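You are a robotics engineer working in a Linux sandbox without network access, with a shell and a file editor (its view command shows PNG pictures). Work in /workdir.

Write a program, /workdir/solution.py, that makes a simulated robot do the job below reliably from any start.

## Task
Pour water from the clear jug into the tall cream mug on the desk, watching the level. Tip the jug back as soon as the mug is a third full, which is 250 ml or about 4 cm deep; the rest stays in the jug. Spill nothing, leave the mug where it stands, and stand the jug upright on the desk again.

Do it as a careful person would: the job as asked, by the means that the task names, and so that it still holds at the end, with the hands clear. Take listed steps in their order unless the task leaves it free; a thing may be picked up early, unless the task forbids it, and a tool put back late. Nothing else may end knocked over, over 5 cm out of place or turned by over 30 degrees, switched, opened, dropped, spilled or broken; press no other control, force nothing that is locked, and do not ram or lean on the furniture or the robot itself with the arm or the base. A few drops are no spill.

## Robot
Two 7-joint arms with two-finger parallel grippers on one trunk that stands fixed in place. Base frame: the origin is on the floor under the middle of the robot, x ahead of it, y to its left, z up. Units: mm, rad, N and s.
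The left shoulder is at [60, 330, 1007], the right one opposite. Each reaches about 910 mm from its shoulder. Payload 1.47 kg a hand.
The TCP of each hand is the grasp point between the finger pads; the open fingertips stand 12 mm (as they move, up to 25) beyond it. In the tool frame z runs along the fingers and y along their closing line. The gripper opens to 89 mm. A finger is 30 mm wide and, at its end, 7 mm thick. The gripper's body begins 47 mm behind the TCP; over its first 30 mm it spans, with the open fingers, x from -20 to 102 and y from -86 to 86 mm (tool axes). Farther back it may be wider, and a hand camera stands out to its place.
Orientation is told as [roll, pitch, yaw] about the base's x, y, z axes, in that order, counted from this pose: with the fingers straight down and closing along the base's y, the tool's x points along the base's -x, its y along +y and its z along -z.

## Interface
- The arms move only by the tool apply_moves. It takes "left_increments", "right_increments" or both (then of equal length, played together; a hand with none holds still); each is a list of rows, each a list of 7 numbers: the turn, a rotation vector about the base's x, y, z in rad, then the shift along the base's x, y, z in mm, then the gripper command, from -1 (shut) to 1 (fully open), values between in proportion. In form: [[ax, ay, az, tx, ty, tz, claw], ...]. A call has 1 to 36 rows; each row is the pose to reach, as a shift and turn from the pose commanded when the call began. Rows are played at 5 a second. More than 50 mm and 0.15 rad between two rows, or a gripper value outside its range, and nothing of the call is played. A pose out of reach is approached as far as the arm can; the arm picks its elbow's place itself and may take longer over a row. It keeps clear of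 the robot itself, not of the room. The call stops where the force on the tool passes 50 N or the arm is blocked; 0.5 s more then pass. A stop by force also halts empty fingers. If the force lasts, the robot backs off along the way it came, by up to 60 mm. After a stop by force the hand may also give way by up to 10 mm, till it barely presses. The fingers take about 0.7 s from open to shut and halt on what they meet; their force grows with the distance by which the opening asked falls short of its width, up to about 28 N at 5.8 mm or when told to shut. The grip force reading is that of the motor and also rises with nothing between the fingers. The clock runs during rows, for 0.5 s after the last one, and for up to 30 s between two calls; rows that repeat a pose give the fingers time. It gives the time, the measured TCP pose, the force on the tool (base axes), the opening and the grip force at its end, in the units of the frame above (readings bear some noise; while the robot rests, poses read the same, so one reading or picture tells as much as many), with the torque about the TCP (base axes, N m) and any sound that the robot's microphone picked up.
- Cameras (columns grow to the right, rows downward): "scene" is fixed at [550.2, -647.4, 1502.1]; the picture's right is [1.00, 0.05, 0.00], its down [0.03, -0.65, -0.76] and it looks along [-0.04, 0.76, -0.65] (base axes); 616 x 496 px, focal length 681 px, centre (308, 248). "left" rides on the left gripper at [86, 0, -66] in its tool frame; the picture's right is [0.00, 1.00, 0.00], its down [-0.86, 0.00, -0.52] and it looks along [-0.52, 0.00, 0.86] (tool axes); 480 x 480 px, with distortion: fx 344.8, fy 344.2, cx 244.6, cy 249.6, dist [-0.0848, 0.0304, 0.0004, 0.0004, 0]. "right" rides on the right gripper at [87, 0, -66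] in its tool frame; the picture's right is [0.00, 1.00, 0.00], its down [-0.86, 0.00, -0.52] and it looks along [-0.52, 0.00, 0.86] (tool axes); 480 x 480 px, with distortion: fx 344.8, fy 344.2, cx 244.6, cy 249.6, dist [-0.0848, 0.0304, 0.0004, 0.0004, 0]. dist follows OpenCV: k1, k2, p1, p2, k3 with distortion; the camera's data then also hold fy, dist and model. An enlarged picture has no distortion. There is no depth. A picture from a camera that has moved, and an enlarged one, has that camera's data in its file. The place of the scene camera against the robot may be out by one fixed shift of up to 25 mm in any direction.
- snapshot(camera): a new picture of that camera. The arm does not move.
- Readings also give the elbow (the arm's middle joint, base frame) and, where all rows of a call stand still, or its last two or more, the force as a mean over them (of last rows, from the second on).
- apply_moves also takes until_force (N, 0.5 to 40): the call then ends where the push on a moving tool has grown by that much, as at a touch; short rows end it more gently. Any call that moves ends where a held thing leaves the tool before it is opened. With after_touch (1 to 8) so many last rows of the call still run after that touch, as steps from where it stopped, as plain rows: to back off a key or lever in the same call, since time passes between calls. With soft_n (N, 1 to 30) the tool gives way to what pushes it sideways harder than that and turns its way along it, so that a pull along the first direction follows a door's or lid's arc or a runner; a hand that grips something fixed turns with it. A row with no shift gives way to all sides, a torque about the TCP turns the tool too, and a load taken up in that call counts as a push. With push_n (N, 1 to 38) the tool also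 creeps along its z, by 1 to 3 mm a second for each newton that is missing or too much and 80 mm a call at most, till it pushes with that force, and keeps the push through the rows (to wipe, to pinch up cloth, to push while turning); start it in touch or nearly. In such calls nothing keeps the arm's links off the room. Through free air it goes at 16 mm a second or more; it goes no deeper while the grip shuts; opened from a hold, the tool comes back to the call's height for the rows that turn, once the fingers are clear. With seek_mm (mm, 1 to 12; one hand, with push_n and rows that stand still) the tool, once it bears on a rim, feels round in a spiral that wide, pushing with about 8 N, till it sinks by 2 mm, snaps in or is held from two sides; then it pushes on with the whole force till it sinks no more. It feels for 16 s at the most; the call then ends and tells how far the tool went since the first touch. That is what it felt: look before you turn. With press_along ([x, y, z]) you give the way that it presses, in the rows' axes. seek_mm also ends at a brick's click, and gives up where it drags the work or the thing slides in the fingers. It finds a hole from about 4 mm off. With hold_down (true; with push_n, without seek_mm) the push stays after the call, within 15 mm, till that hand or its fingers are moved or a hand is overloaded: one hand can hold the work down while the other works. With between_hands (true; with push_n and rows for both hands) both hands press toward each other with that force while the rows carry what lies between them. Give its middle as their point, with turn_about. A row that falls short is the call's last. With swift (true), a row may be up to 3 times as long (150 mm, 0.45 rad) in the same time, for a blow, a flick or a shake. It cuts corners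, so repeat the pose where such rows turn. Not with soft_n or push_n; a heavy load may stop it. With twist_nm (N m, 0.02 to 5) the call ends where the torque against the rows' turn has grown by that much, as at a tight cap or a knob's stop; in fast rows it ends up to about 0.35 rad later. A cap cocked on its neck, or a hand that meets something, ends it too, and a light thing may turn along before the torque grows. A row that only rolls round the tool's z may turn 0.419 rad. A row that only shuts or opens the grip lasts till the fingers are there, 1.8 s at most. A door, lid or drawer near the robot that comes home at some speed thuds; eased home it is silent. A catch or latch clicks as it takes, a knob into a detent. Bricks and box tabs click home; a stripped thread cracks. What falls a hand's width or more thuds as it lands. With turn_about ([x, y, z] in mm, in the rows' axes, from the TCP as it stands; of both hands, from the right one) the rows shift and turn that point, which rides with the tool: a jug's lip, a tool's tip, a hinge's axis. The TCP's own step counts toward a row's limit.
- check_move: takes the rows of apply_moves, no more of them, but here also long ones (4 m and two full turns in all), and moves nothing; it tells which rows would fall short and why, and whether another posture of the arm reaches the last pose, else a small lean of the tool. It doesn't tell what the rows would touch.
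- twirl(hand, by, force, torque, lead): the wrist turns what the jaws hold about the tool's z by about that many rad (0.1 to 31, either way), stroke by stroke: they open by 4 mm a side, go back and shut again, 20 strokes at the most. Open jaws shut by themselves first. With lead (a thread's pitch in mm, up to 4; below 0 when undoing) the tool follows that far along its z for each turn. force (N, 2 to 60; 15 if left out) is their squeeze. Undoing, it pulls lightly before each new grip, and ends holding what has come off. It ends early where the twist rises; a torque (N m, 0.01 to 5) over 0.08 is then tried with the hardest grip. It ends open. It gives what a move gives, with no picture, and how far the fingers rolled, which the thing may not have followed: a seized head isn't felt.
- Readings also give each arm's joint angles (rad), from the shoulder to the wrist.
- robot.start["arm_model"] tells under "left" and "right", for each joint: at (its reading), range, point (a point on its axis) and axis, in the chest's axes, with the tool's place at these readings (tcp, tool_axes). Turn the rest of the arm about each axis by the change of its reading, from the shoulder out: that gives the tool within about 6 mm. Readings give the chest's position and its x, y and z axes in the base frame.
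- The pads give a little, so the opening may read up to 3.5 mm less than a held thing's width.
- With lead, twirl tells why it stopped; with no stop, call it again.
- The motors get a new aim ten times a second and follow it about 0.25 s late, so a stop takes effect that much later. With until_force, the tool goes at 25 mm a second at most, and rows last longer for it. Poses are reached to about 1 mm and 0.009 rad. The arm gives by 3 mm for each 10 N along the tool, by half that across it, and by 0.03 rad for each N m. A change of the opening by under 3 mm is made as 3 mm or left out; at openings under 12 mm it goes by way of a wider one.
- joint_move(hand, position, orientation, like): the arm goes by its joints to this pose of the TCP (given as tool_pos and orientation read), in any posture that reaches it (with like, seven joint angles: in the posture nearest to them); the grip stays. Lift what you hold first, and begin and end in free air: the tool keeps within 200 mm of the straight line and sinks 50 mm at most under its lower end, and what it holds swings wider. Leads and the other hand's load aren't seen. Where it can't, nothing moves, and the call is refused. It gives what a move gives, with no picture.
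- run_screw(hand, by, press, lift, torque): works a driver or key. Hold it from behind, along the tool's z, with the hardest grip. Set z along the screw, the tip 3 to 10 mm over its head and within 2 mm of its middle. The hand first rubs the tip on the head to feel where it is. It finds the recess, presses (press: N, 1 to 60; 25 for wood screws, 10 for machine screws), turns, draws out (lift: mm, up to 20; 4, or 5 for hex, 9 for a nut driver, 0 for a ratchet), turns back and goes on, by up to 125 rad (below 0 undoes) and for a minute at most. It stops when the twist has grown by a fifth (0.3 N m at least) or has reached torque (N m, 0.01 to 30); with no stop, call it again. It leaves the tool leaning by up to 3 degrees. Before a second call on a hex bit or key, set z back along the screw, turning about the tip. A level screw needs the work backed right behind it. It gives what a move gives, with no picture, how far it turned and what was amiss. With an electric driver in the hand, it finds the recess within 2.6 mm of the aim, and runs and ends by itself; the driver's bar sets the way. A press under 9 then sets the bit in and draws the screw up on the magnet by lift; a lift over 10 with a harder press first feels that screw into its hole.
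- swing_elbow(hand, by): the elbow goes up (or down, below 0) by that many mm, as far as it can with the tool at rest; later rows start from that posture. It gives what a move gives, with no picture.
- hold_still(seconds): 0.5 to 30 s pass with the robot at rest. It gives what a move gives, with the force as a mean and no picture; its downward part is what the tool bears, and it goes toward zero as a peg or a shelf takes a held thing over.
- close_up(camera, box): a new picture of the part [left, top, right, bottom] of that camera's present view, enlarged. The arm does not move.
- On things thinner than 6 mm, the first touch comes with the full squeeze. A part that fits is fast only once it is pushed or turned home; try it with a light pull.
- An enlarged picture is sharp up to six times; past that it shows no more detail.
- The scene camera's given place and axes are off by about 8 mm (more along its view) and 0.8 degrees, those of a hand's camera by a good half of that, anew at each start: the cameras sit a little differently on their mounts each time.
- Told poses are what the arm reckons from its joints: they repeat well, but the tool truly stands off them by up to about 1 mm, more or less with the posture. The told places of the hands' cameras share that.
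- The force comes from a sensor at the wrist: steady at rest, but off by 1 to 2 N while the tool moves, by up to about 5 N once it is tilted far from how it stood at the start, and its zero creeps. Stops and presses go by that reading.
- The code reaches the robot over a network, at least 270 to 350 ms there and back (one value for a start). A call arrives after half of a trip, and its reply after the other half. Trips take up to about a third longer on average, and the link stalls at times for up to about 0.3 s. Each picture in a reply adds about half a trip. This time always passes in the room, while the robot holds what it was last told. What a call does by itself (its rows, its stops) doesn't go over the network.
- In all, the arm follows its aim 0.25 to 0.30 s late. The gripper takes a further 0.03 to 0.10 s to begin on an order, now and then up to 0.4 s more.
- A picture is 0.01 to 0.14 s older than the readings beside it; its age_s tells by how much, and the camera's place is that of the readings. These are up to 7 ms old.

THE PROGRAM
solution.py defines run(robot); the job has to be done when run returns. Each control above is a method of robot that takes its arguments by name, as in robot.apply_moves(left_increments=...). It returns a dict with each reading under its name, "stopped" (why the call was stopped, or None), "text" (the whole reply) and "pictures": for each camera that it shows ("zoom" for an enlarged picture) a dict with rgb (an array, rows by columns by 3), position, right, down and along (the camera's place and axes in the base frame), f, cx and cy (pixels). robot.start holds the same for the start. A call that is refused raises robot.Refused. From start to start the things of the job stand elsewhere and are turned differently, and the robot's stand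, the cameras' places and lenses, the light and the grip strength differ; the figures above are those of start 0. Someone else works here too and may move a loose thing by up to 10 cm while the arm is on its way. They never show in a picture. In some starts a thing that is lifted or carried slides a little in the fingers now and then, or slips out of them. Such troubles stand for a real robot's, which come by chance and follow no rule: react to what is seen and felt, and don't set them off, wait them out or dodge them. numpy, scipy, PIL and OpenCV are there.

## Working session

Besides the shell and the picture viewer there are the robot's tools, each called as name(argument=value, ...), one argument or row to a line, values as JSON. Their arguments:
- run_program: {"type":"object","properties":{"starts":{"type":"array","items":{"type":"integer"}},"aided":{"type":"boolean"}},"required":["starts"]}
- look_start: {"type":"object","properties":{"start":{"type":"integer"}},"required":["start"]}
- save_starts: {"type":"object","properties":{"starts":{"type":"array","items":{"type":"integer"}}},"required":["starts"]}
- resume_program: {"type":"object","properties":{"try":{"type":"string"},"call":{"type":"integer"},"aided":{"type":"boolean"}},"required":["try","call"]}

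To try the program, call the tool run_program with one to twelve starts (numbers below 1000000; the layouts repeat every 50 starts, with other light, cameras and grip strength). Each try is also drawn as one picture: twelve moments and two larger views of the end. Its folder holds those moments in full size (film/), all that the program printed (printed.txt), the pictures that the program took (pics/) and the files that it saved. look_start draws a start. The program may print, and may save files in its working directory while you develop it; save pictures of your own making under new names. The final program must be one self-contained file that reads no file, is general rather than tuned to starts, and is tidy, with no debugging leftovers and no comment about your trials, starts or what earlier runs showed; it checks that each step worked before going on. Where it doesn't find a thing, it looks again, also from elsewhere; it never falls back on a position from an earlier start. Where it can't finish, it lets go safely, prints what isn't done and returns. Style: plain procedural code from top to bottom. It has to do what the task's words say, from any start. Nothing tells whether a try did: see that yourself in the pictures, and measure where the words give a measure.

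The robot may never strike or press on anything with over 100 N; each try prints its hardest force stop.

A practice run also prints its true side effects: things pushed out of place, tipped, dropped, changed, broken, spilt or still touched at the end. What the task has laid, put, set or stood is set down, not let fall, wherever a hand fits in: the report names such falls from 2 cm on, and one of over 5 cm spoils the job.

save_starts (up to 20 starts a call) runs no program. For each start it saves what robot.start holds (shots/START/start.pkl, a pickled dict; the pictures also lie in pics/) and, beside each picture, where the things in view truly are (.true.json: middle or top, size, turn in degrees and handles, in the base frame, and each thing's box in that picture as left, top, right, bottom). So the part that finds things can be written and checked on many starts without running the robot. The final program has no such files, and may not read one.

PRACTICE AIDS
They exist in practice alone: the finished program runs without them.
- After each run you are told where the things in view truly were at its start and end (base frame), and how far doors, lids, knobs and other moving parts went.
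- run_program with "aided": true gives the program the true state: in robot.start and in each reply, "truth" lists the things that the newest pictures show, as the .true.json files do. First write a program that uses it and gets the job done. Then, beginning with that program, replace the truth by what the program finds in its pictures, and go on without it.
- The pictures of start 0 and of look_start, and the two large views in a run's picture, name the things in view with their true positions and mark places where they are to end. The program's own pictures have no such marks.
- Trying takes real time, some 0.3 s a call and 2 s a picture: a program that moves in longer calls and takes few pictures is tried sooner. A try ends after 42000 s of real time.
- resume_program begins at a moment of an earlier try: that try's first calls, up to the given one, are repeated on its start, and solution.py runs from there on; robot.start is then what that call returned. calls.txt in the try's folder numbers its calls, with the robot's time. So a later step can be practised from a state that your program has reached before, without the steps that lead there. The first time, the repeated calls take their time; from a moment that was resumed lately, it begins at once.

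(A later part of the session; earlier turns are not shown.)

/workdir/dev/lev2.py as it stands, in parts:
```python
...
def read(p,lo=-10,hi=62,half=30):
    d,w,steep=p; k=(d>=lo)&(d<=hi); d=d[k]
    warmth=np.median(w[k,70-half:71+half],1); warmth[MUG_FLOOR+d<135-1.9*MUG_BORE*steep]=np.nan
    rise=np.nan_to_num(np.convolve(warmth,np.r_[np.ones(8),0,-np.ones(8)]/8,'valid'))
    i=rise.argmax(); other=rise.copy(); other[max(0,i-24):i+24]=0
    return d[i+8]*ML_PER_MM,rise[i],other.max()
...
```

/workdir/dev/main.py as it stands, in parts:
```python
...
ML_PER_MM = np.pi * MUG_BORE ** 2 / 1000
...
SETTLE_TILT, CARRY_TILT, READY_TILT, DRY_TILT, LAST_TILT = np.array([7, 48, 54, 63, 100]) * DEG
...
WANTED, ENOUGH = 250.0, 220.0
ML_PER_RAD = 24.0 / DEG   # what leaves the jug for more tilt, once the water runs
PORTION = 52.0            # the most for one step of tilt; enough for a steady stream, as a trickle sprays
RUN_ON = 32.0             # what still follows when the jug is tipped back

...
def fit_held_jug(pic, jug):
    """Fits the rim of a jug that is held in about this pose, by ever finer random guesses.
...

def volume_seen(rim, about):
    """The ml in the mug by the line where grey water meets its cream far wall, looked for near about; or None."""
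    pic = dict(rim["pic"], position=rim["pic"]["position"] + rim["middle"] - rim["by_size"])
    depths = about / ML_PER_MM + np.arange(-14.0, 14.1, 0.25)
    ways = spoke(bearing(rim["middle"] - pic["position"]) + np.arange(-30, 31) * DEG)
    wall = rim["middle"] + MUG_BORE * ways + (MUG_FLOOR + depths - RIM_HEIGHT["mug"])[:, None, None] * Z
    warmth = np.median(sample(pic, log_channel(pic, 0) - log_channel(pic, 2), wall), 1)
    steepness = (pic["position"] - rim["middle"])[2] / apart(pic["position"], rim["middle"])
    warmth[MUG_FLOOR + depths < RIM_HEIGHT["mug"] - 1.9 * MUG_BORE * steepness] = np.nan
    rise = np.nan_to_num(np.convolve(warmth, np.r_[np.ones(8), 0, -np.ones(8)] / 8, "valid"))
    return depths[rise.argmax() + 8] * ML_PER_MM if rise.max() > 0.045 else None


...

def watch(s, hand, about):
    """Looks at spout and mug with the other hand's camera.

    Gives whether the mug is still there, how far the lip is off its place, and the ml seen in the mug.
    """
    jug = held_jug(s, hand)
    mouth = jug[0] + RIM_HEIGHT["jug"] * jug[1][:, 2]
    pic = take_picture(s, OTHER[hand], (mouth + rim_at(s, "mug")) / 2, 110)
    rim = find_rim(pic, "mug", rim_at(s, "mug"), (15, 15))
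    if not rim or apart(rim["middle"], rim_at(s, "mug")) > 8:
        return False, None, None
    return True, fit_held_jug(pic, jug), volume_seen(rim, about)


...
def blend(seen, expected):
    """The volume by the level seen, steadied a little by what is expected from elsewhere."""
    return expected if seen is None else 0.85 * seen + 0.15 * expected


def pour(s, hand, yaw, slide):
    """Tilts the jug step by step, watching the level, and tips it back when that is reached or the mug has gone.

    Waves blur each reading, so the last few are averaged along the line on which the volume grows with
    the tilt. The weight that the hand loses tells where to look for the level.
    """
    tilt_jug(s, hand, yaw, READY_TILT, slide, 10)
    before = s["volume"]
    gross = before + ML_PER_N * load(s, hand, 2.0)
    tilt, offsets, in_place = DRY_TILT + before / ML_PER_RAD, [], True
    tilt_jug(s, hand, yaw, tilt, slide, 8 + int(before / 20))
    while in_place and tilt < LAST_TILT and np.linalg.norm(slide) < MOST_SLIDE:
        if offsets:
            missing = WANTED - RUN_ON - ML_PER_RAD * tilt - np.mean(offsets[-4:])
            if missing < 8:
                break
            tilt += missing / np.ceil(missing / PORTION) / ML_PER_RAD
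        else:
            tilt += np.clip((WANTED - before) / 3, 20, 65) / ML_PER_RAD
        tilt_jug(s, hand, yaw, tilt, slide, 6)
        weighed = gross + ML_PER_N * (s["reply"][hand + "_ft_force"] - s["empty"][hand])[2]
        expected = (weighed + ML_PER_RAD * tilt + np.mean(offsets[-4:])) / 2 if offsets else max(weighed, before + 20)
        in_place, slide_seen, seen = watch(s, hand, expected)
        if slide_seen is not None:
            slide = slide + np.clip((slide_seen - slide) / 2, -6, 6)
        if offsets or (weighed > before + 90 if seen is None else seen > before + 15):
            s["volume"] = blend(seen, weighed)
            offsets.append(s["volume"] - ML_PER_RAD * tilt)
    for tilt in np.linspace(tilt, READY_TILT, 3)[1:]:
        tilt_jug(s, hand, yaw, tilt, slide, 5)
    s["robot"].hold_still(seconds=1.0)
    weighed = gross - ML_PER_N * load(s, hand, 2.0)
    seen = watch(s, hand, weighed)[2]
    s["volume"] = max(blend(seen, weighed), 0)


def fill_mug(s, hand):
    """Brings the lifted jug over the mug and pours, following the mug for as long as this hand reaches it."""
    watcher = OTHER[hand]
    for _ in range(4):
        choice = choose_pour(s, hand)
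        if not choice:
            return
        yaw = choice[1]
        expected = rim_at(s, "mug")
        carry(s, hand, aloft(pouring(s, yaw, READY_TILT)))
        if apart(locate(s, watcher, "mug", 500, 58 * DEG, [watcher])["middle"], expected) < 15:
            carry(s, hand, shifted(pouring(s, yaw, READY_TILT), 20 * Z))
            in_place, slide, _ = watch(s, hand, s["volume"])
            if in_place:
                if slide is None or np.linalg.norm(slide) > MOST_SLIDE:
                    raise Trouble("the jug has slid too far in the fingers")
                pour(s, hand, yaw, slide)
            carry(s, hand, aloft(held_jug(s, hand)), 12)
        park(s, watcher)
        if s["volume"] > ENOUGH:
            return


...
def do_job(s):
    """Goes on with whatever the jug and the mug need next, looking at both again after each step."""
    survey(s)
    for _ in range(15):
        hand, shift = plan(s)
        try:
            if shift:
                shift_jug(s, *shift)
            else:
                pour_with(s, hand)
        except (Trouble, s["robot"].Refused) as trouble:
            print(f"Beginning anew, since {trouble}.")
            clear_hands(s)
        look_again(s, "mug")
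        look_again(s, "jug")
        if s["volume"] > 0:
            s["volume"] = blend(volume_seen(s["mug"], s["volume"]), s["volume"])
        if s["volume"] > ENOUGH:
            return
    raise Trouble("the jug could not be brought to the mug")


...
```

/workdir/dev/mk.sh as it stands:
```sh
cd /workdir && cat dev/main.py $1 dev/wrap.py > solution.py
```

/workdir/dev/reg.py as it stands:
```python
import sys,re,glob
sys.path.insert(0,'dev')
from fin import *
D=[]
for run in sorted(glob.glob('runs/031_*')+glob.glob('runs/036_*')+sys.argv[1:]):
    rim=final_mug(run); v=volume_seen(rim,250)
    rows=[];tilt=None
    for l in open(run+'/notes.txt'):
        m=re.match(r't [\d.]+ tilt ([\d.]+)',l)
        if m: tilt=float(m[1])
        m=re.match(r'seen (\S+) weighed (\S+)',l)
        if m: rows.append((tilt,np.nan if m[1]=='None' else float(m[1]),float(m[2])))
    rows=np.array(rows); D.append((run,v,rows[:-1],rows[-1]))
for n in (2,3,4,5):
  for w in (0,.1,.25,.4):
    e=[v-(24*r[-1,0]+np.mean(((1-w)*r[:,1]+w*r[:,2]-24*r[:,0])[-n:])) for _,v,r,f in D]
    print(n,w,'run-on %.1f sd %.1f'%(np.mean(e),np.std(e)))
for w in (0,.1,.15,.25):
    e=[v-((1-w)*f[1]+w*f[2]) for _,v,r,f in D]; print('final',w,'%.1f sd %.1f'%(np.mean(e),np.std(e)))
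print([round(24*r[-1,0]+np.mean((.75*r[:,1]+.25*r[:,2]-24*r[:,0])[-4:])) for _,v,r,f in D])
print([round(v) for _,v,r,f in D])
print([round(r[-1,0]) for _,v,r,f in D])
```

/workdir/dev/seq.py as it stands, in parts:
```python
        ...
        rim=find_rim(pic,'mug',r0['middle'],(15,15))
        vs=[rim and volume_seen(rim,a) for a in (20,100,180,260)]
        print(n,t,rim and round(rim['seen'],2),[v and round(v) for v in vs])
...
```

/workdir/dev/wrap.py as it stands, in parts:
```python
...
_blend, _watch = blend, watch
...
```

```bash
cd /workdir && grep -E "^(seen|t )" runs/043_start32/notes.txt | cut -c1-40 | tail -14 | tr '\n' ';'; python - <<'EOF'
p='dev/main.py'
t=open(p).read()
def rep(a,b):
    global t
    assert t.count(a)==1,a
    t=t.replace(a,b)
rep('''def volume_seen(rim, about):
    """The ml in the mug by the line where grey water meets its cream far wall, looked for near about; or None."""''',
'''def volume_seen(rim):
    """The ml in the mug by the line where grey water meets its cream far wall, or None."""''')
rep('depths = about / ML_PER_MM + np.arange(-14.0, 14.1, 0.25)','depths = np.arange(-10.0, 62.1, 0.25)')
rep('def watch(s, hand, about):','def watch(s, hand):')
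rep('fit_held_jug(pic, jug), volume_seen(rim, about)','fit_held_jug(pic, jug), volume_seen(rim)')
rep('0.85 * seen + 0.15 * expected','0.9 * seen + 0.1 * expected')
rep('''the tilt. The weight that the hand loses tells where to look for the level.''','''the tilt. The weight that the hand loses stands in where the level is not to be seen.''')
rep('''    while in_place and tilt < LAST_TILT and''','''    while in_place and s["volume"] < WANTED and tilt < LAST_TILT and''')
rep('''        expected = (weighed + ML_PER_RAD * tilt + np.mean(offsets[-4:])) / 2 if offsets else max(weighed, before + 20)
        in_place, slide_seen, seen = watch(s, hand, expected)
''','''        in_place, slide_seen, seen = watch(s, hand)
''')
rep('''    seen = watch(s, hand, weighed)[2]
    s["volume"] = max(blend(seen, weighed), 0)
''','''    s["volume"] = max(blend(watch(s, hand)[2], weighed), 0)
''')
rep('watch(s, hand, s["volume"])','watch(s, hand)')
rep('volume_seen(s["mug"], s["volume"])','volume_seen(s["mug"])')
rep('RUN_ON = 32.0','RUN_ON = 33.0')
open(p,'w').write(t)
w=open('dev/wrap.py').read()
w=w.replace('def watch(s, hand, about):\n    r = _watch(s, hand, about)','def watch(s, hand):\n    r = _watch(s, hand); about = 0')
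open('dev/wrap.py','w').write(w)
EOF
sed -i 's/volume_seen(rim,250)/volume_seen(rim)/' dev/fin.py dev/reg.py; sed -i 's/vs=\[rim and volume_seen(rim,a) for a in (20,100,180,260)\]/vs=[rim and volume_seen(rim)]/' dev/seq.py
sed -n '/^def watch/,/^def fill_mug/p' dev/main.py; python dev/seq.py runs/042_start38
```

```text
t 124.4 tilt 71.1 about 20 w 15.3 (True,;t 127.2 tilt 73.8 about 20 w 15.3 (True,;seen 38 weighed -32;t 130.7 tilt 75.8 about 52 w 15.3 (True,;seen 61 weighed 30;t 133.4 tilt 77.9 about 88 w 15.3 (True,;seen 122 weighed 60;t 136.2 tilt 80.1 about 149 w 15.3 (True;seen 181 weighed 131;t 139.0 tilt 82.1 about 200 w 15.6 (True;seen 214 weighed 182;t 148.3 tilt 54.0 about 203 w 15.3 (True;seen 246 weighed 203;seen 246 weighed 240;def watch(s, hand):
    """Looks at spout and mug with the other hand's camera.

    Gives whether the mug is still there, how far the lip is off its place, and the ml seen in the mug.
    """
    jug = held_jug(s, hand)
    mouth = jug[0] + RIM_HEIGHT["jug"] * jug[1][:, 2]
    pic = take_picture(s, OTHER[hand], (mouth + rim_at(s, "mug")) / 2, 110)
    rim = find_rim(pic, "mug", rim_at(s, "mug"), (15, 15))
    if not rim or apart(rim["middle"], rim_at(s, "mug")) > 8:
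        return False, None, None
    return True, fit_held_jug(pic, jug), volume_seen(rim)


def tilt_jug(s, hand, yaw, tilt, slide, rows):
    """Tilts the jug about its lip, making up for a slide in the fingers, though never by going lower."""
    start = s["aim"][hand]
    goal = shifted(on_handle(hand, pouring(s, yaw, tilt)), -np.r_[slide[:2], min(slide[2], 0)])
    if not play(s, hand, [between(start, goal, row / rows) for row in range(1, rows + 1)]):
        raise Trouble("the jug could not be tilted")


def blend(seen, expected):
    """The volume by the level seen, steadied a little by what is expected from elsewhere."""
    return expected if seen is None else 0.9 * seen + 0.1 * expected


def pour(s, hand, yaw, slide):
    """Tilts the jug step by step, watching the level, and tips it back when that is reached or the mug has gone.

    Waves blur each reading, so the last few are averaged along the line on which the volume grows with
    the tilt. The weight that the hand loses stands in where the level is not to be seen.
    """
    tilt_jug(s, hand, yaw, READY_TILT, slide, 10)
    before = s["volume"]
    gross = before + ML_PER_N * load(s, hand, 2.0)
    tilt, offsets, in_place = DRY_TILT + before / ML_PER_RAD, [], True
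    tilt_jug(s, hand, yaw, tilt, slide, 8 + int(before / 20))
    while in_place and s["volume"] < WANTED and tilt < LAST_TILT and np.linalg.norm(slide) < MOST_SLIDE:
        if offsets:
            missing = WANTED - RUN_ON - ML_PER_RAD * tilt - np.mean(offsets[-4:])
            if missing < 8:
                break
            tilt += missing / np.ceil(missing / PORTION) / ML_PER_RAD
        else:
            tilt += np.clip((WANTED - before) / 3, 20, 65) / ML_PER_RAD
        tilt_jug(s, hand, yaw, tilt, slide, 6)
        weighed = gross + ML_PER_N * (s["reply"][hand + "_ft_force"] - s["empty"][hand])[2]
        in_place, slide_seen, seen = watch(s, hand)
        if slide_seen is not None:
            slide = slide + np.clip((slide_seen - slide) / 2, -6, 6)
        if offsets or (weighed > before + 90 if seen is None else seen > before + 15):
            s["volume"] = blend(seen, weighed)
            offsets.append(s["volume"] - ML_PER_RAD * tilt)
    for tilt in np.linspace(tilt, READY_TILT, 3)[1:]:
        tilt_jug(s, hand, yaw, tilt, slide, 5)
    s["robot"].hold_still(seconds=1.0)
    weighed = gross - ML_PER_N * load(s, hand, 2.0)
    s["volume"] = max(blend(watch(s, hand)[2], weighed), 0)


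def fill_mug(s, hand):
172 259.2 0.87 [None]
174 260.5 0.88 [None]
176 261.1 0.91 [None]
178 262.4 0.9 [None]
180 272.5 0.86 [None]
183 283.5 0.87 [None]
185 286.6 0.86 [105]
187 289.7 0.88 [131]
189 292.9 0.86 [189]
191 296.8 0.89 [224]
197 306.8 0.94 [249]
```

View /workdir/pics/m.png

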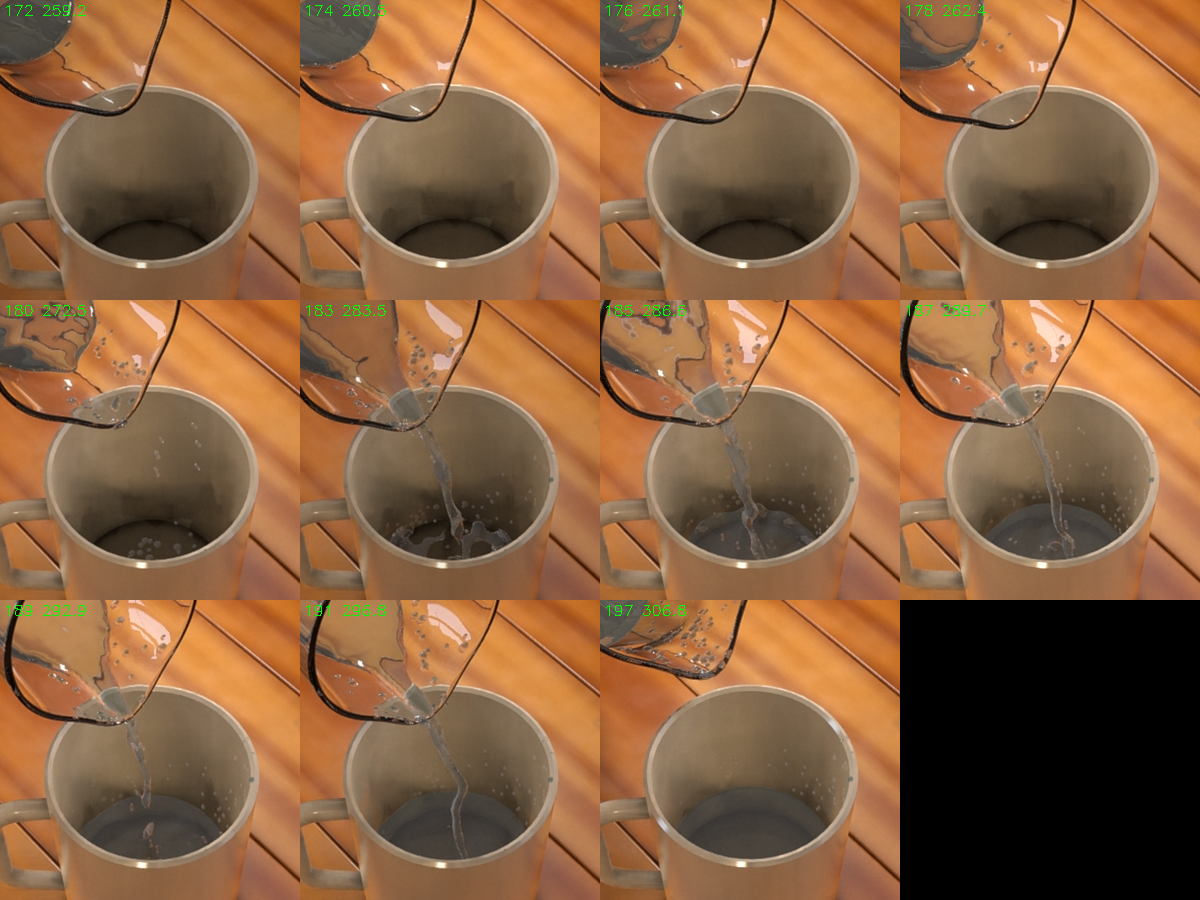

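```bash
cd /workdir && cp dev/main.py solution.py && wc -l solution.py && sed -n 1,330p solution.py
```

```text
1113 solution.py
"""Pours 250 ml of water from the clear jug into the cream mug and stands the jug up again.

One hand takes the jug from the side, with a finger through its handle; the camera of the other
hand watches the level in the mug. Upright, the full jug is too much of a lever for that grip, so
it is first rolled onto the edge of its foot and carried tilted. Where the handle points the wrong
way, the jug is turned beforehand with a pinch on its rim.

Units: mm, rad, N, ml. A pose is (place, axes). The jug's frame has its origin in the middle of
the foot, x toward the handle and z up. A stand is (place, yaw) of the upright jug.
"""
from itertools import islice, product

import cv2
import numpy as np
from scipy.optimize import least_squares
from scipy.spatial.transform import Rotation

X, Y, Z = np.eye(3)
DEG = np.pi / 180

# The robot
HANDS = ("left", "right")
OTHER = {"left": "right", "right": "left"}
SIDE = {"left": 1, "right": -1}
SHOULDER = {hand: np.array([60.0, 330.0 * SIDE[hand], 1007.0]) for hand in HANDS}
FINGERS_DOWN = np.diag([-1.0, 1.0, -1.0])
CAMERA_AT = np.array([86.0, 0.0, -66.0])
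CAMERA_AXES = Rotation.from_euler("zy", [90 * DEG, -31.1 * DEG]).as_matrix()
PARKED_JOINTS = [0.25, -0.35, 0.0, 1.8, 0.0, 0.93, 0.0]
WRIST_REACH = 615.0
LOADED_REACH = 815.0   # the full jug is near the payload: farther out the shoulder sags under it
OPEN, HALF_OPEN, SHUT = 89.0, 44.5, 0.0
HAND_BALLS = np.array([[0, 0, -10, 40], [0, 35, -75, 48], [0, -35, -75, 48], [86, 0, -66, 35],
                       [0, 0, -140, 60], [0, 0, -200, 60], [-40, 0, -260, 80]], float)

# The desk. What stands on it is told from its near left corner: (x from, y from, y to, z from, z to)
DESK = 740.0
DESK_AREA = (np.array([720.0, 40.0]), (260.0, 520.0))
SURVEY_AT = {"left": np.array([690.0, 200.0, 850.0]), "right": np.array([660.0, -150.0, 850.0])}
FURNITURE = ((360, -1400, -90, 175, 600),   # shelf and screens
             (267, -780, -467, 0, 50),      # tablet, leaning back
             (290, -780, -467, 50, 100),
             (313, -780, -467, 100, 150),
             (335, -780, -467, 150, 205),
             (275, -140, -95, 285, 330),    # lamp
             (315, -145, -90, 200, 285))
MOUSE_MAT = -980.0

# The jug and the mug
RIM_HEIGHT = {"jug": 209.0, "mug": 135.0}
HANDLE = np.array([106.5, 0.0, 136.0])
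LIP = np.array([-61.0, 0.0, 210.0])
FOOT_EDGE = np.array([-54.0, 0.0, 4.0])
JUG_BALLS = np.array([[0, 0, 50, 60], [0, 0, 105, 58], [0, 0, 160, 54], [-48, 0, 200, 16], [85, 0, 160, 30], [85, 0, 100, 30]]
                     + [[radius * np.cos(angle), radius * np.sin(angle), height, 16]
                        for radius, height in ((45, 12), (37, 198)) for angle in np.arange(8) * 45 * DEG])
MUG_REACH = 93.0
MUG_BORE, MUG_FLOOR = 46.0, 7.0
ML_PER_MM = np.pi * MUG_BORE ** 2 / 1000
ML_PER_N = 1000 / 9.81
SETTLE_TILT, CARRY_TILT, READY_TILT, DRY_TILT, LAST_TILT = np.array([7, 48, 54, 63, 100]) * DEG
CARRY_HEIGHT = DESK + 205
MOST_SLIDE = 40.0
BEHIND_PADS = 35.0   # how much deeper in the hand the handle lies once it has slid off the pads
PLAY = np.array([3.0, 9.0, 6.0, 7 * DEG, 3.5 * DEG, 5 * DEG])   # how the jug may shift and turn in the fingers

# The pour
WANTED, ENOUGH = 250.0, 220.0
ML_PER_RAD = 24.0 / DEG   # what leaves the jug for more tilt, once the water runs
PORTION = 52.0            # the most for one step of tilt; enough for a steady stream, as a trickle sprays
RUN_ON = 33.0             # what still follows when the jug is tipped back

AROUND = np.arange(0, 360, 4) * DEG


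class Trouble(Exception):
    """A step has not worked."""


# ---------------------------------------------------------------- geometry

def unit(vector):
    return vector / np.linalg.norm(vector)


def turn(axis, angle):
    return Rotation.from_rotvec(axis * angle).as_matrix()


def spoke(angle):
    """Level unit vectors that point along these angles."""
    return np.stack([np.cos(angle), np.sin(angle), np.zeros_like(angle)], -1)


def bearing(vector):
    return np.arctan2(vector[1], vector[0])


def wrapped(angle):
    return (angle + np.pi) % (2 * np.pi) - np.pi


def apart(a, b):
    return np.linalg.norm((a - b)[:2])


def shifted(pose, by):
    return pose[0] + by, pose[1]


def turn_between(a, b):
    return Rotation.from_matrix(b[1] @ a[1].T).as_rotvec()


def between(a, b, share):
    return a[0] + share * (b[0] - a[0]), turn(turn_between(a, b), share) @ a[1]


def eased(count):
    """Shares of a way that begins and ends gently."""
    return (1 - np.cos(np.arange(1, count + 1) * np.pi / count)) / 2


# ---------------------------------------------------------------- moving

def measured_pose(reply, hand):
    axes = Rotation.from_euler("xyz", reply[hand + "_orientation"]).as_matrix() @ FINGERS_DOWN
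    return np.array(reply[hand + "_tool_pos"], float), axes


def rows_for(s, hand, poses):
    aim = s["aim"][hand]
    rows = [np.r_[turn_between(aim, pose), pose[0] - aim[0], 2 * s["grip"][hand] / OPEN - 1].tolist() for pose in poses]
    return {hand + "_increments": rows}


def play(s, hand, poses, **options):
    """Plays the poses as rows. Tells whether the hand went all the way."""
    reply = s["reply"] = s["robot"].apply_moves(**rows_for(s, hand, poses), **options)
    arrived = not reply["stopped"] and "out of reach" not in reply["text"]
    s["aim"][hand] = poses[-1] if arrived else measured_pose(reply, hand)
    return arrived


def try_move(s, hand, pose, step=45.0, turn_step=0.13, **options):
    """Goes straight to the pose, by at most step and turn_step a row, in as many calls as that takes."""
    aim = s["aim"][hand]
    rows = np.pi / 2 * max(np.linalg.norm(pose[0] - aim[0]) / step, np.linalg.norm(turn_between(aim, pose)) / turn_step)
    calls = int(rows / 35) + 1
    shares = eased(int(rows / calls) + 1)
    return all(play(s, hand, [between(aim, pose, (call + share) / calls) for share in shares], **options)
               for call in range(calls))


def move(s, hand, pose, step=45.0, turn_step=0.13):
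    if not try_move(s, hand, pose, step, turn_step):
        raise Trouble(f"the {hand} hand did not get through ({s['reply']['stopped'] or 'out of reach'})")


def set_grip(s, hand, opening):
    """Asks the fingers for this opening and gives the one they reach."""
    s["grip"][hand] = opening
    play(s, hand, [s["aim"][hand]] * 5)
    return s["reply"][hand + "_grip_width"]


def felt(s, hand, seconds=0.6):
    """The mean force on the resting hand, beyond what it read when it was empty."""
    s["reply"] = s["robot"].hold_still(seconds=seconds)
    return np.array(s["reply"][hand + "_mean force"]) - s["empty"][hand]


def tare(s, hand):
    s["empty"][hand] = s["empty"][hand] + felt(s, hand)


def load(s, hand, seconds=0.6):
    return -felt(s, hand, seconds)[2]


def in_reach(s, hand, poses):
    return "every row is in reach" in s["robot"].check_move(**rows_for(s, hand, poses))["text"]


def wrist_distance(hand, pose):
    """How far the wrist joint has to be from the shoulder for this pose."""
    place, axes = pose
    outward = Z + spoke(bearing(place - SHOULDER[hand]))
    across = unit(outward - axes[:, 2] * (outward @ axes[:, 2]))
    return np.linalg.norm(place - 247 * axes[:, 2] - 76 * across - SHOULDER[hand])


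def lever(hand, poses):
    """How far out from the shoulder these poses hold a load."""
    return max(apart(place, SHOULDER[hand]) for place, _ in poses)


def look_pose(hand, target, distance, elevation, roll=0.0):
    """The pose from which the hand's camera looks down at the target, from the side of its own shoulder."""
    back = spoke(bearing(SHOULDER[hand] - target))
    along = -np.cos(elevation) * back - np.sin(elevation) * Z
    down = turn(along, roll) @ unit(back - along * (back @ along))
    axes = np.column_stack([np.cross(down, along), down, along]) @ CAMERA_AXES.T
    return target - distance * along - axes @ CAMERA_AT, axes


def survey_pose(hand):
    return look_pose(hand, SURVEY_AT[hand], 560, 78 * DEG)


def level_pose(hand):
    """Fingers level in the plane of the parked arm. By way of this pose the wrist stays far from its ends."""
    ahead = spoke(bearing(SURVEY_AT[hand] - SHOULDER[hand]))
    return SHOULDER[hand] + 610 * ahead + 90 * Z, np.column_stack([Z, np.cross(ahead, Z), ahead])


def swing_to_park(s, hand):
    """Goes by the joints to the survey pose with the elbow up, if the robot finds a way."""
    place, axes = survey_pose(hand)
    angles = Rotation.from_matrix(axes @ FINGERS_DOWN).as_euler("xyz")
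    try:
        s["reply"] = s["robot"].joint_move(hand=hand, position=place.tolist(), orientation=angles.tolist(), like=PARKED_JOINTS)
    except s["robot"].Refused:
        return
    s["aim"][hand] = measured_pose(s["reply"], hand) if s["reply"]["stopped"] else (place, axes)


def park(s, hand):
    swing_to_park(s, hand)
    s["grip"][hand] = OPEN
    move(s, hand, survey_pose(hand))


def fingers_down(hand, place):
    """A pose toward this place that is easy to reach, with the fingers down and the wrist in the middle of its turn."""
    ahead = spoke(bearing(place - SHOULDER[hand]))
    return place - max(0, apart(place, SHOULDER[hand]) - 540) * ahead, np.column_stack([ahead, np.cross(-Z, ahead), -Z])


def withdraw(s, hand):
    """Takes the empty hand straight up, clear of the things on the desk, and parks it."""
    place, axes = s["aim"][hand]
    try_move(s, hand, (np.r_[place[:2], max(place[2], DESK + 310)], axes), 30)
    if s["aim"][hand][0][2] < DESK + 250:
        raise Trouble(f"the {hand} hand did not get clear of the desk")
    if axes[2, 2] < -0.8:
        move(s, hand, fingers_down(hand, s["aim"][hand][0]))
    park(s, hand)


# ---------------------------------------------------------------- pictures

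def project(pic, points):
    rays = points - pic["position"]
    depth = np.maximum(rays @ pic["along"], 1.0)
    x, y = rays @ pic["right"] / depth, rays @ pic["down"] / depth
    k1, k2 = pic["dist"][:2] if "dist" in pic else (0.0, 0.0)
    off_axis = np.minimum(x * x + y * y, 1.5)
    gain = 1 + k1 * off_axis + k2 * off_axis ** 2
    return np.stack([pic["cx"] + pic["f"] * gain * x, pic["cy"] + pic.get("fy", pic["f"]) * gain * y], -1)


def sample(pic, layer, points):
    """The layer's values where the picture shows these points; NaN outside it."""
    return cv2.remap(layer, project(pic, points).astype(np.float32), None, cv2.INTER_LINEAR, borderValue=np.nan)


def log_channel(pic, channel):
    return np.log(pic["rgb"][..., channel].astype(np.float32) + 25)


def camera_axes(pic):
    return np.column_stack([pic["right"], pic["down"], pic["along"]])


def take_picture(s, camera, around=None, radius=None):
    """A whole picture, or a close-up of the ball around a point, with the camera's place corrected."""
    if around is None:
        pic = s["robot"].snapshot(camera=camera)["pictures"][camera]
    else:
        lens = s["robot"].start["pictures"][camera]
        place, axes = s["aim"][camera]
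        x, y, depth = (around - place - axes @ CAMERA_AT) @ axes @ CAMERA_AXES
        size = lens["rgb"].shape[0]
        half = np.clip(lens["f"] * radius / depth, size / 12, size / 2)
        middle = np.clip(np.array([lens["cx"], lens["cy"]]) + lens["f"] * np.array([x, y]) / depth, half, size - half)
        box = np.r_[middle - half, middle + half].round().astype(int).tolist()
        pic = s["robot"].close_up(camera=camera, box=box)["pictures"]["zoom"]
    return dict(pic, position=pic["position"] + camera_axes(pic) @ s["camera_error"][camera])


def rim_radius(thing, angle):
    """The rim's middle line; the jug's has its spout at 180 degrees."""
    if thing == "mug":
        return np.full(np.shape(angle), 49.3)
    return 48.5 + 12.5 * np.exp(-(wrapped(angle - np.pi) / 0.328) ** 2)


def rim_layer(pic, thing):
    return log_channel(pic, 0 if thing == "jug" else 2)


def rim_contrast(thing, across, blur):
    """How much a line looks like the rim: the jug's is a dark stroke, the mug's a bright band.

    across(offset) gives the picture's values so many mm outside the line.
    """
    if thing == "jug":
        contrast = np.minimum(across(-2 - blur), across(2 + blur)) - (across(-0.6) + across(0.6)) / 2
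    else:
        contrast = across(2 - blur) - across(2 + blur) + across(blur - 2) - across(-2 - blur)
    return np.nan_to_num(contrast)


def rim_candidates(pic, thing, middle, axes, extent):
    """The places within extent of middle, in the plane of axes, that are most clearly ringed by a rim."""
    step, border = 1.5, 40
    us, vs = (np.arange(-half - border * step, half + border * step, step) for half in extent)
    grid = middle + us[:, None, None] * axes[:, 0] + vs[None, :, None] * axes[:, 1]
    pixels_a_step = pic["f"] * step / np.linalg.norm(middle - pic["position"])
    flat = sample(pic, cv2.GaussianBlur(rim_layer(pic, thing), (0, 0), 0.4 * pixels_a_step), grid)
    score = np.zeros((len(us) - 2 * border, len(vs) - 2 * border), np.float32)

    def ring_part(way, radius):
        def across(offset):
            i, j = np.rint(border + way[:2] * (radius + offset) / step).astype(int)
            return flat[i:i + score.shape[0], j:j + score.shape[1]]
        return rim_contrast(thing, across, 2.2)

    for way in spoke(AROUND[::2]):
```

```bash
cd /workdir && cmp dev/main.py solution.py && echo same && sed -n 330,740p solution.py
```

```text
same
    for way in spoke(AROUND[::2]):
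        score += np.clip(np.max([ring_part(way, radius) for radius in (47.5, 49.0, 50.5)], 0), 0, 0.5)
    places = []
    for _ in range(4):
        i, j = np.unravel_index(score.argmax(), score.shape)
        places.append(grid[i + border, j + border])
        score[max(i - 8, 0):i + 9, max(j - 8, 0):j + 9] = 0
    return places


def fit_rim(pic, thing, middle, axes, scale=1.0):
    """Fits the outline in the plane of axes. "seen" is the share of it that the picture bears out."""
    layer = rim_layer(pic, thing)
    blur = np.clip(1.3 * np.linalg.norm(middle - pic["position"]) / pic["f"], 0.8, 2.2)
    radius = rim_radius(thing, AROUND)
    slope = (rim_radius(thing, AROUND + 0.01) - rim_radius(thing, AROUND - 0.01)) / 0.02
    cos, sin = np.cos(AROUND), np.sin(AROUND)
    effect = np.column_stack([cos + sin * slope / radius, sin - cos * slope / radius, -slope, radius])
    for reach in (5.0, 3.0, 2.0):
        offsets = np.arange(-reach, reach + 0.01, 0.25)
        ways = (spoke(AROUND) @ axes.T)[:, None]
        radii = (scale * radius[:, None] + offsets)[..., None]
        contrast = rim_contrast(thing, lambda offset: sample(pic, layer, middle + ways * (radii + offset)), blur)
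        miss, weight = offsets[contrast.argmax(1)], np.clip(contrast.max(1) / 0.3, 0, 1)
        change = least_squares(lambda c: np.r_[weight * (effect @ c - miss), c * [0.02, 0.02, 2, 8]],
                               np.zeros(4), loss="cauchy", f_scale=0.7).x
        middle, axes, scale = middle + axes[:, :2] @ change[:2], axes @ turn(Z, change[2]), scale + change[3]
    return {"middle": middle, "axes": axes, "scale": scale, "pic": pic,
            "by_size": pic["position"] + (middle - pic["position"]) / scale,
            "seen": np.mean(weight * (np.abs(effect @ change - miss) < 1.0))}


def fit_spout(rim):
    """Turns a fitted jug rim so that its spout lies where the dark line leaves the circle."""
    layer = rim_layer(rim["pic"], "jug")
    sector = np.arange(164, 197, 4) * DEG
    ways = spoke(AROUND[:, None] + sector) @ rim["axes"].T

    def support(radius):
        def contrast(shift):
            radii = (rim["scale"] * radius + shift)[:, None]
            return rim_contrast("jug", lambda offset: sample(rim["pic"], layer, rim["middle"] + ways * (radii + offset)), 2.0)
        return np.clip(np.max([contrast(shift) for shift in (-1, 0, 1)], 0), 0, 0.5).sum(1)

    score = support(rim_radius("jug", sector)) - support(rim_radius("jug", 0 * sector))
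    return fit_rim(rim["pic"], "jug", rim["middle"], rim["axes"] @ turn(Z, AROUND[score.argmax()]), rim["scale"])


def find_rim(pic, thing, middle, extent, axes=np.eye(3)):
    """The thing's rim within extent of middle, or None."""
    rims = [fit_rim(pic, thing, place, axes) for place in rim_candidates(pic, thing, middle, axes, extent)]
    if thing == "jug":
        rims = [fit_spout(rim) for rim in rims]
    rim = max(rims, key=lambda rim: rim["seen"])
    return rim if rim["seen"] > (0.45 if thing == "jug" else 0.55) and abs(rim["scale"] - 1) < 0.1 else None


def find_on_desk(pic, thing):
    middle, extent = DESK_AREA
    return find_rim(pic, thing, np.r_[middle, DESK + RIM_HEIGHT[thing]], extent)


def find_desk_corner(pic):
    """The near left corner of the orange desk top, or None."""
    xs, ys = np.arange(380.0, 920.0, 2), np.arange(-100.0, 760.0, 2)
    grid = np.stack(np.meshgrid(xs, ys, [DESK], indexing="ij"), -1)[:, :, 0]
    warmth = sample(pic, log_channel(pic, 0) - log_channel(pic, 2), grid)

    def border(places, values):
        strength = np.clip(np.nan_to_num(values[6:] - values[:-6]), 0, 0.5).mean(1)
        strength = np.convolve(strength, np.ones(5) / 5, "same")
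        return places[strength.argmax() + 3] if strength.max() > 0.12 else None

    front = border(xs, warmth[xs < 700][:, ys < 450])
    end = front and border(ys[::-1], warmth[(xs > front) & (xs < front + 300)][:, ys > 450].T[::-1])
    return np.array([front, end, DESK]) if end else None


def fit_held_jug(pic, jug):
    """Fits the rim of a jug that is held in about this pose, by ever finer random guesses.

    Gives how far the lip is off its place, or None if the rim is not seen.
    """
    pixels_a_mm = pic["f"] / np.linalg.norm(jug[0] - pic["position"])
    brush = cv2.getStructuringElement(cv2.MORPH_ELLIPSE, (2 * int(3 * pixels_a_mm) + 1,) * 2)
    layer = cv2.GaussianBlur(rim_layer(pic, "jug"), (0, 0), 0.4 * pixels_a_mm)
    strokes = np.clip(cv2.morphologyEx(layer, cv2.MORPH_BLACKHAT, brush) / 0.4, 0, 1)
    outline = np.vstack([spoke(AROUND) * rim_radius("jug", AROUND)[:, None] + RIM_HEIGHT["jug"] * Z, LIP])
    draw = np.random.default_rng(0)
    guesses = 1.3 * draw.normal(size=(6000, 6))
    for blur in (4, 3, 2, 1.5, 1, 0.7, 0.5):
        shifts, turns = np.hsplit(guesses * PLAY, 2)
        rims = HANDLE + shifts[:, None] + (outline - HANDLE) @ Rotation.from_rotvec(-turns).as_matrix()
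        blurred = cv2.GaussianBlur(strokes, (0, 0), blur * pixels_a_mm)
        seen = np.nan_to_num(sample(pic, blurred, jug[0] + rims @ jug[1].T)).mean(1)
        best = np.argsort(0.002 * np.sum(guesses ** 2, 1) - seen)[:100]
        guesses = guesses[draw.choice(best, 3000)] + blur / 12 * draw.normal(size=(3000, 6))
    return jug[1] @ (rims[best[0], -1] - LIP) if seen[best[0]] > 0.45 else None


def volume_seen(rim):
    """The ml in the mug by the line where grey water meets its cream far wall, or None."""
    pic = dict(rim["pic"], position=rim["pic"]["position"] + rim["middle"] - rim["by_size"])
    depths = np.arange(-10.0, 62.1, 0.25)
    ways = spoke(bearing(rim["middle"] - pic["position"]) + np.arange(-30, 31) * DEG)
    wall = rim["middle"] + MUG_BORE * ways + (MUG_FLOOR + depths - RIM_HEIGHT["mug"])[:, None, None] * Z
    warmth = np.median(sample(pic, log_channel(pic, 0) - log_channel(pic, 2), wall), 1)
    steepness = (pic["position"] - rim["middle"])[2] / apart(pic["position"], rim["middle"])
    warmth[MUG_FLOOR + depths < RIM_HEIGHT["mug"] - 1.9 * MUG_BORE * steepness] = np.nan
    rise = np.nan_to_num(np.convolve(warmth, np.r_[np.ones(8), 0, -np.ones(8)] / 8, "valid"))
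    return depths[rise.argmax() + 8] * ML_PER_MM if rise.max() > 0.045 else None


# ---------------------------------------------------------------- finding things

def rim_at(s, thing):
    return s[thing]["middle"]


def stand_of(rim):
    return rim["middle"] - RIM_HEIGHT["jug"] * Z, bearing(rim["axes"][:, 0])


def note_stand(s, stand):
    s["jug"] = {"middle": stand[0] + RIM_HEIGHT["jug"] * Z, "axes": turn(Z, stand[1])}


def close_up_of(s, hand, thing):
    return take_picture(s, hand, rim_at(s, thing), 95)


def sight(s, hand, thing):
    """The thing's rim in a close-up of the place where it was last seen, or None."""
    return find_rim(close_up_of(s, hand, thing), thing, rim_at(s, thing), (30, 30))


def search(s, thing, hands):
    """Looks for the thing all over the desk, from one place after another."""
    for shift in (0 * X, -130 * Y, 130 * Y, -90 * X):
        for hand in hands:
            move(s, hand, look_pose(hand, SURVEY_AT[hand] + shift, 560, 78 * DEG))
            rim = find_on_desk(take_picture(s, hand), thing)
            park(s, hand)
            if rim:
                return rim
        rim = find_on_desk(take_picture(s, "scene"), thing)
        if rim:
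            return rim
    raise Trouble(f"the {thing} is not to be seen standing on the desk")


def view_of(s, hand, thing, distance, elevation):
    """A look pose for the thing, from farther back where the arm is too short or the other hand in the way."""
    other_hand = balls_of([], [s["aim"][OTHER[hand]]])
    for more, less in ((0, 0), (50, 0), (100, 1), (150, 2), (200, 4), (250, 7), (300, 10)):
        pose = look_pose(hand, rim_at(s, thing), distance + more, elevation - less * DEG)
        if (wrist_distance(hand, pose) < WRIST_REACH and room_between(balls_of([], [pose]), other_hand) > 60
                and in_reach(s, hand, [pose])):
            break
    return pose


def locate(s, hand, thing, distance, elevation, free_hands):
    """Takes a close look at the thing, following it if it has gone elsewhere. The hand stays there."""
    for _ in range(4):
        move(s, hand, view_of(s, hand, thing, distance, elevation))
        rim = sight(s, hand, thing)
        if rim:
            s[thing] = rim
            return rim
        rim = find_on_desk(take_picture(s, hand), thing)
        if not rim:
            park(s, hand)
        s[thing] = rim or search(s, thing, free_hands)
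    raise Trouble(f"no clear view of the {thing}")


def calibrate(s, hand, thing):
    """Finds how far the camera sits off its told place, from three differently rolled views of a rim."""
    for _ in range(3):
        rims = [locate(s, hand, thing, 340, 70 * DEG, HANDS)]
        for roll in (-35 * DEG, 35 * DEG):
            if try_move(s, hand, look_pose(hand, rim_at(s, thing), 340, 68 * DEG, roll)):
                rims.append(sight(s, hand, thing))
        if len(rims) < 3 or not all(rims):
            continue
        system = np.vstack([np.hstack([-camera_axes(rim["pic"]), np.eye(3)[:, :2]]) for rim in rims])
        seen = np.concatenate([rim["by_size"] - rim_at(s, thing)[2] * Z for rim in rims])
        answer = np.linalg.lstsq(system, seen, rcond=None)[0]
        if np.abs(system @ answer - seen).max() < 3.0:
            s["camera_error"][hand] = s["camera_error"][hand] + answer[:3]
            s[thing] = dict(rims[0], middle=np.r_[answer[3:], rim_at(s, thing)[2]])
            break
    park(s, hand)


def find_desk(s):
    for shift in (0 * X, 100 * Y, 80 * X + 100 * Y):
        move(s, "left", look_pose("left", SURVEY_AT["left"] + shift, 560, 78 * DEG))
        corner = find_desk_corner(take_picture(s, "left"))
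        if corner is not None:
            park(s, "left")
            return corner
    raise Trouble("the desk's corner is not to be seen")


def survey(s):
    for hand in HANDS:
        swing_to_park(s, hand)
    for hand in HANDS:
        park(s, hand)
    s["corner"] = find_desk(s)
    pics = {hand: take_picture(s, hand) for hand in HANDS}
    for hand, thing in (("right", "jug"), ("left", "mug")):
        s[thing] = find_on_desk(pics[hand], thing) or find_on_desk(pics[OTHER[hand]], thing) or search(s, thing, HANDS)
    calibrate(s, "left", "mug")
    calibrate(s, "right", "jug")


def look_again(s, thing):
    hand = min(HANDS, key=lambda hand: apart(rim_at(s, thing), SHOULDER[hand]))
    locate(s, hand, thing, 360, 70 * DEG, HANDS)
    park(s, hand)


def jug_is_in_place(s, pic):
    """Whether the picture shows the jug's rim where it was last seen."""
    rim = fit_rim(pic, "jug", rim_at(s, "jug"), s["jug"]["axes"])
    return rim["seen"] > 0.35 and apart(rim["middle"], rim_at(s, "jug")) < 7


def mug_has_moved(s, pic):
    """Whether the picture shows the mug away from where it was last seen."""
    rim = find_on_desk(pic, "mug")
    moved = rim and apart(rim["middle"], rim_at(s, "mug")) > 20
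    if moved:
        s["mug"] = rim
    return moved


# ---------------------------------------------------------------- planning

def tipped(stand, tilt):
    """The jug's pose when it is rolled from its stand onto the foot's edge under the spout."""
    upright = turn(Z, stand[1])
    axes = upright @ turn(Y, -tilt)
    return stand[0] + upright @ (FOOT_EDGE - FOOT_EDGE[2] * tilt * X) - axes @ FOOT_EDGE, axes


def hanging(lip, yaw, tilt):
    axes = turn(Z, yaw) @ turn(Y, -tilt)
    return lip - axes @ LIP, axes


def pouring(s, yaw, tilt):
    """The jug's pose with its lip just above the mug's mouth; higher while the tilt is small."""
    return hanging(rim_at(s, "mug") + 17 * spoke(yaw) + (14 + 1.6 * max(0, 69 - tilt / DEG)) * Z, yaw, tilt)


def aloft(jug):
    """The pose straight above this one in which the jug is carried, high enough to pass over the mug."""
    place, axes = hanging(jug[0] + jug[1] @ LIP, bearing(jug[1][:, 1]) - 90 * DEG, CARRY_TILT)
    return np.r_[place[:2], CARRY_HEIGHT], axes


def tilt_of(axes):
    return np.arctan2(axes[2, 0], axes[2, 2])


def grip_axes(hand, tilt):
    """The hand's axes in the jug's frame. Near the desk the fingers point a little down, which keeps the wrist off it."""
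    forward = -SIDE[hand] * Y
    lean = 4 * DEG * np.clip(1 - tilt / (35 * DEG), 0, 1)
    return turn(Y, 3 * DEG) @ turn(X, SIDE[hand] * lean) @ np.column_stack([Z, np.cross(forward, Z), forward])


def on_handle(hand, jug):
    """The hand's pose on the handle of a jug in this pose."""
    return jug[0] + jug[1] @ HANDLE, jug[1] @ grip_axes(hand, tilt_of(jug[1]))


def beside_handle(hand, stand):
    pose = on_handle(hand, tipped(stand, 0))
    return shifted(pose, -70 * pose[1][:, 2])


def placed(balls, pose):
    return np.column_stack([pose[0] + balls[:, :3] @ pose[1].T, balls[:, 3]])


def balls_of(jugs, hands):
    return np.vstack([placed(JUG_BALLS, jug) for jug in jugs] + [placed(HAND_BALLS, pose) for pose in hands])


def room_between(balls, others):
    return np.min(np.linalg.norm(balls[:, None, :3] - others[:, :3], axis=2) - balls[:, 3:] - others[:, 3])


def room_to_furniture(s, balls):
    x, y, z = (balls[:, :3] - s["corner"]).T
    gaps = [np.linalg.norm([np.maximum(x0 - x, 0), y - np.clip(y, y0, y1), z - np.clip(z, z0, z1)], axis=0)
            for x0, y0, y1, z0, z1 in FURNITURE]
    return np.min(gaps - balls[:, 3])


def room_to_mug(s, balls):
    offset = balls[:, :3] - rim_at(s, "mug")
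    beside = np.maximum(np.hypot(offset[:, 0], offset[:, 1]) - MUG_REACH, 0)
    return np.min(np.hypot(beside, np.maximum(offset[:, 2], 0)) - balls[:, 3])


def handle_yaw(hand, place, inward):
    """The jug's yaw at which the hand comes at it from its shoulder, turned inward by so much."""
    return bearing(place - SHOULDER[hand]) + SIDE[hand] * (90 * DEG - inward)


def handle_in_reach(s, hand, poses):
    return in_reach(s, hand, poses if s["lifted"] else [level_pose(hand)] + poses)


def pour_poses(s, hand, yaw):
    jugs = [pouring(s, yaw, tilt) for tilt in (READY_TILT, 75 * DEG, LAST_TILT)]
    jugs.insert(0, aloft(jugs[0]))
    return jugs, [on_handle(hand, jug) for jug in jugs]


def choose_pour(s, hand):
    """How awkward it is to pour with this hand and the jug's yaw for it, or None."""
    options = []
    for inward in np.arange(-60, 31, 5) * DEG:
        yaw = handle_yaw(hand, rim_at(s, "mug"), inward)
        jugs, hands = pour_poses(s, hand, yaw)
        room = room_to_furniture(s, balls_of(jugs, hands))
        stretch = max(wrist_distance(hand, pose) for pose in hands)
        strain = lever(hand, hands) - LOADED_REACH
        if room > -12 and stretch < WRIST_REACH + 15 and strain < 20:
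            cost = abs(inward) / DEG + 3 * max(0, 30 - room) + max(0, stretch - 570) + 3 * max(0, strain + 30)
            options.append((cost, yaw, hands))
    options.sort(key=lambda option: option[0])
    return next(((cost, yaw) for cost, yaw, hands in options[:6] if handle_in_reach(s, hand, hands)), None)


def stand_poses(hand, stand):
    jugs = [tipped(stand, tilt) for tilt in (0, CARRY_TILT / 2, CARRY_TILT)]
    jugs.append(aloft(jugs[-1]))
    beside = beside_handle(hand, stand)
    return jugs, [shifted(beside, 200 * Z), beside] + [on_handle(hand, jug) for jug in jugs]


def stand_suits(s, hand, stand, spare):
    """Whether the hand can take and tip the jug on this stand, with so many mm to spare."""
    place, yaw = stand
    inward = SIDE[hand] * wrapped(handle_yaw(hand, place, 0) - yaw)
    foot_edge = place + FOOT_EDGE[0] * spoke(yaw) - s["corner"]
    if not -35 * DEG < inward < 40 * DEG or foot_edge[0] < 15 + spare or foot_edge[1] < MOUSE_MAT + spare:
        return False
    jugs, hands = stand_poses(hand, stand)
    balls = balls_of(jugs, hands)
    distances = [wrist_distance(hand, pose) for pose in hands]
    return (min(room_to_mug(s, balls), room_to_furniture(s, balls)) > 5 + spare
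            and 310 + spare < min(distances) and max(distances) < WRIST_REACH - spare
            and lever(hand, hands[-2:]) < LOADED_REACH - spare and handle_in_reach(s, hand, hands))


def free_places(s, near):
    """Places on the bare desk where the jug can be turned, the nearest first.

    Only a lifted jug gets past the mug; as it may slide in the fingers, it keeps farther from the desk's edge.
    """
    mug = rim_at(s, "mug")
    places = [s["corner"] + [x, y, 0] for x in (80, 105, 130, 155)[s["lifted"]:] for y in np.arange(MOUSE_MAT + 75, -150, 25)]
    places = [place for place in places
              if apart(place, mug) > MUG_REACH + 130 and (s["lifted"] or (place[1] < mug[1]) == (near[1] < mug[1]))]
    return sorted(places, key=lambda place: apart(place, near))


def stands_for(s, hand, near):
    """Stands for this hand, the nearest first: roomy ones, and after them tight ones."""
    for spare, inwards in ((15, (10, -10, 30)), (6, (20, 0, 35))):
        for place in free_places(s, near):
            stands = [(place, handle_yaw(hand, place, inward * DEG)) for inward in inwards]
            yield from islice((stand for stand in stands if stand_suits(s, hand, stand, spare)), 1)


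def on_rim(stand, pinch):
    """The hand's pose for a pinch: its angle from the handle, the side its camera is on, and its lean."""
    angle, side, lean = pinch
    outward = spoke(stand[1] + angle)
    axes = np.column_stack([side * np.cross(outward, Z), -side * outward, -Z]) @ turn(Y, lean)
    return stand[0] + 47.5 * outward + (194 if lean else 184) * Z, axes


def way_of_jug(s, start, goal, by):
    """Stands that take the jug to the goal and turn it by so much, first clear of its neighbours; or None."""
    first_room = [room(s, balls_of([tipped(start, 0)], [])) for room in (room_to_mug, room_to_furniture)]
    for lead in (0.0, 0.5, 1.0):
        clear = start[0] + lead * (goal - start[0])
        way = [start] + [(clear + share * (goal - clear), start[1] + share * by) for share in np.linspace(0, 1, 7)]
        balls = balls_of([tipped(stand, 0) for stand in way[1:]], [])
        if room_to_mug(s, balls) >= min(first_room[0], 5) and room_to_furniture(s, balls) >= min(first_room[1], 5):
            return way
    return None


def choose_pinch(s, way):
    """The hand and its poses that take the jug along the way, or None."""
    options = []
    for pinch in product(np.array([-120, -105, -90, -75, -60, 60, 75, 90, 105, 120]) * DEG, (1, -1), (0, 30 * DEG)):
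        poses = [on_rim(stand, pinch) for stand in way]
        poses = [shifted(poses[0], 110 * Z)] + poses + [shifted(poses[-1], 110 * Z)]
        for hand in HANDS if room_to_furniture(s, balls_of([], poses)) > 10 else ():
```

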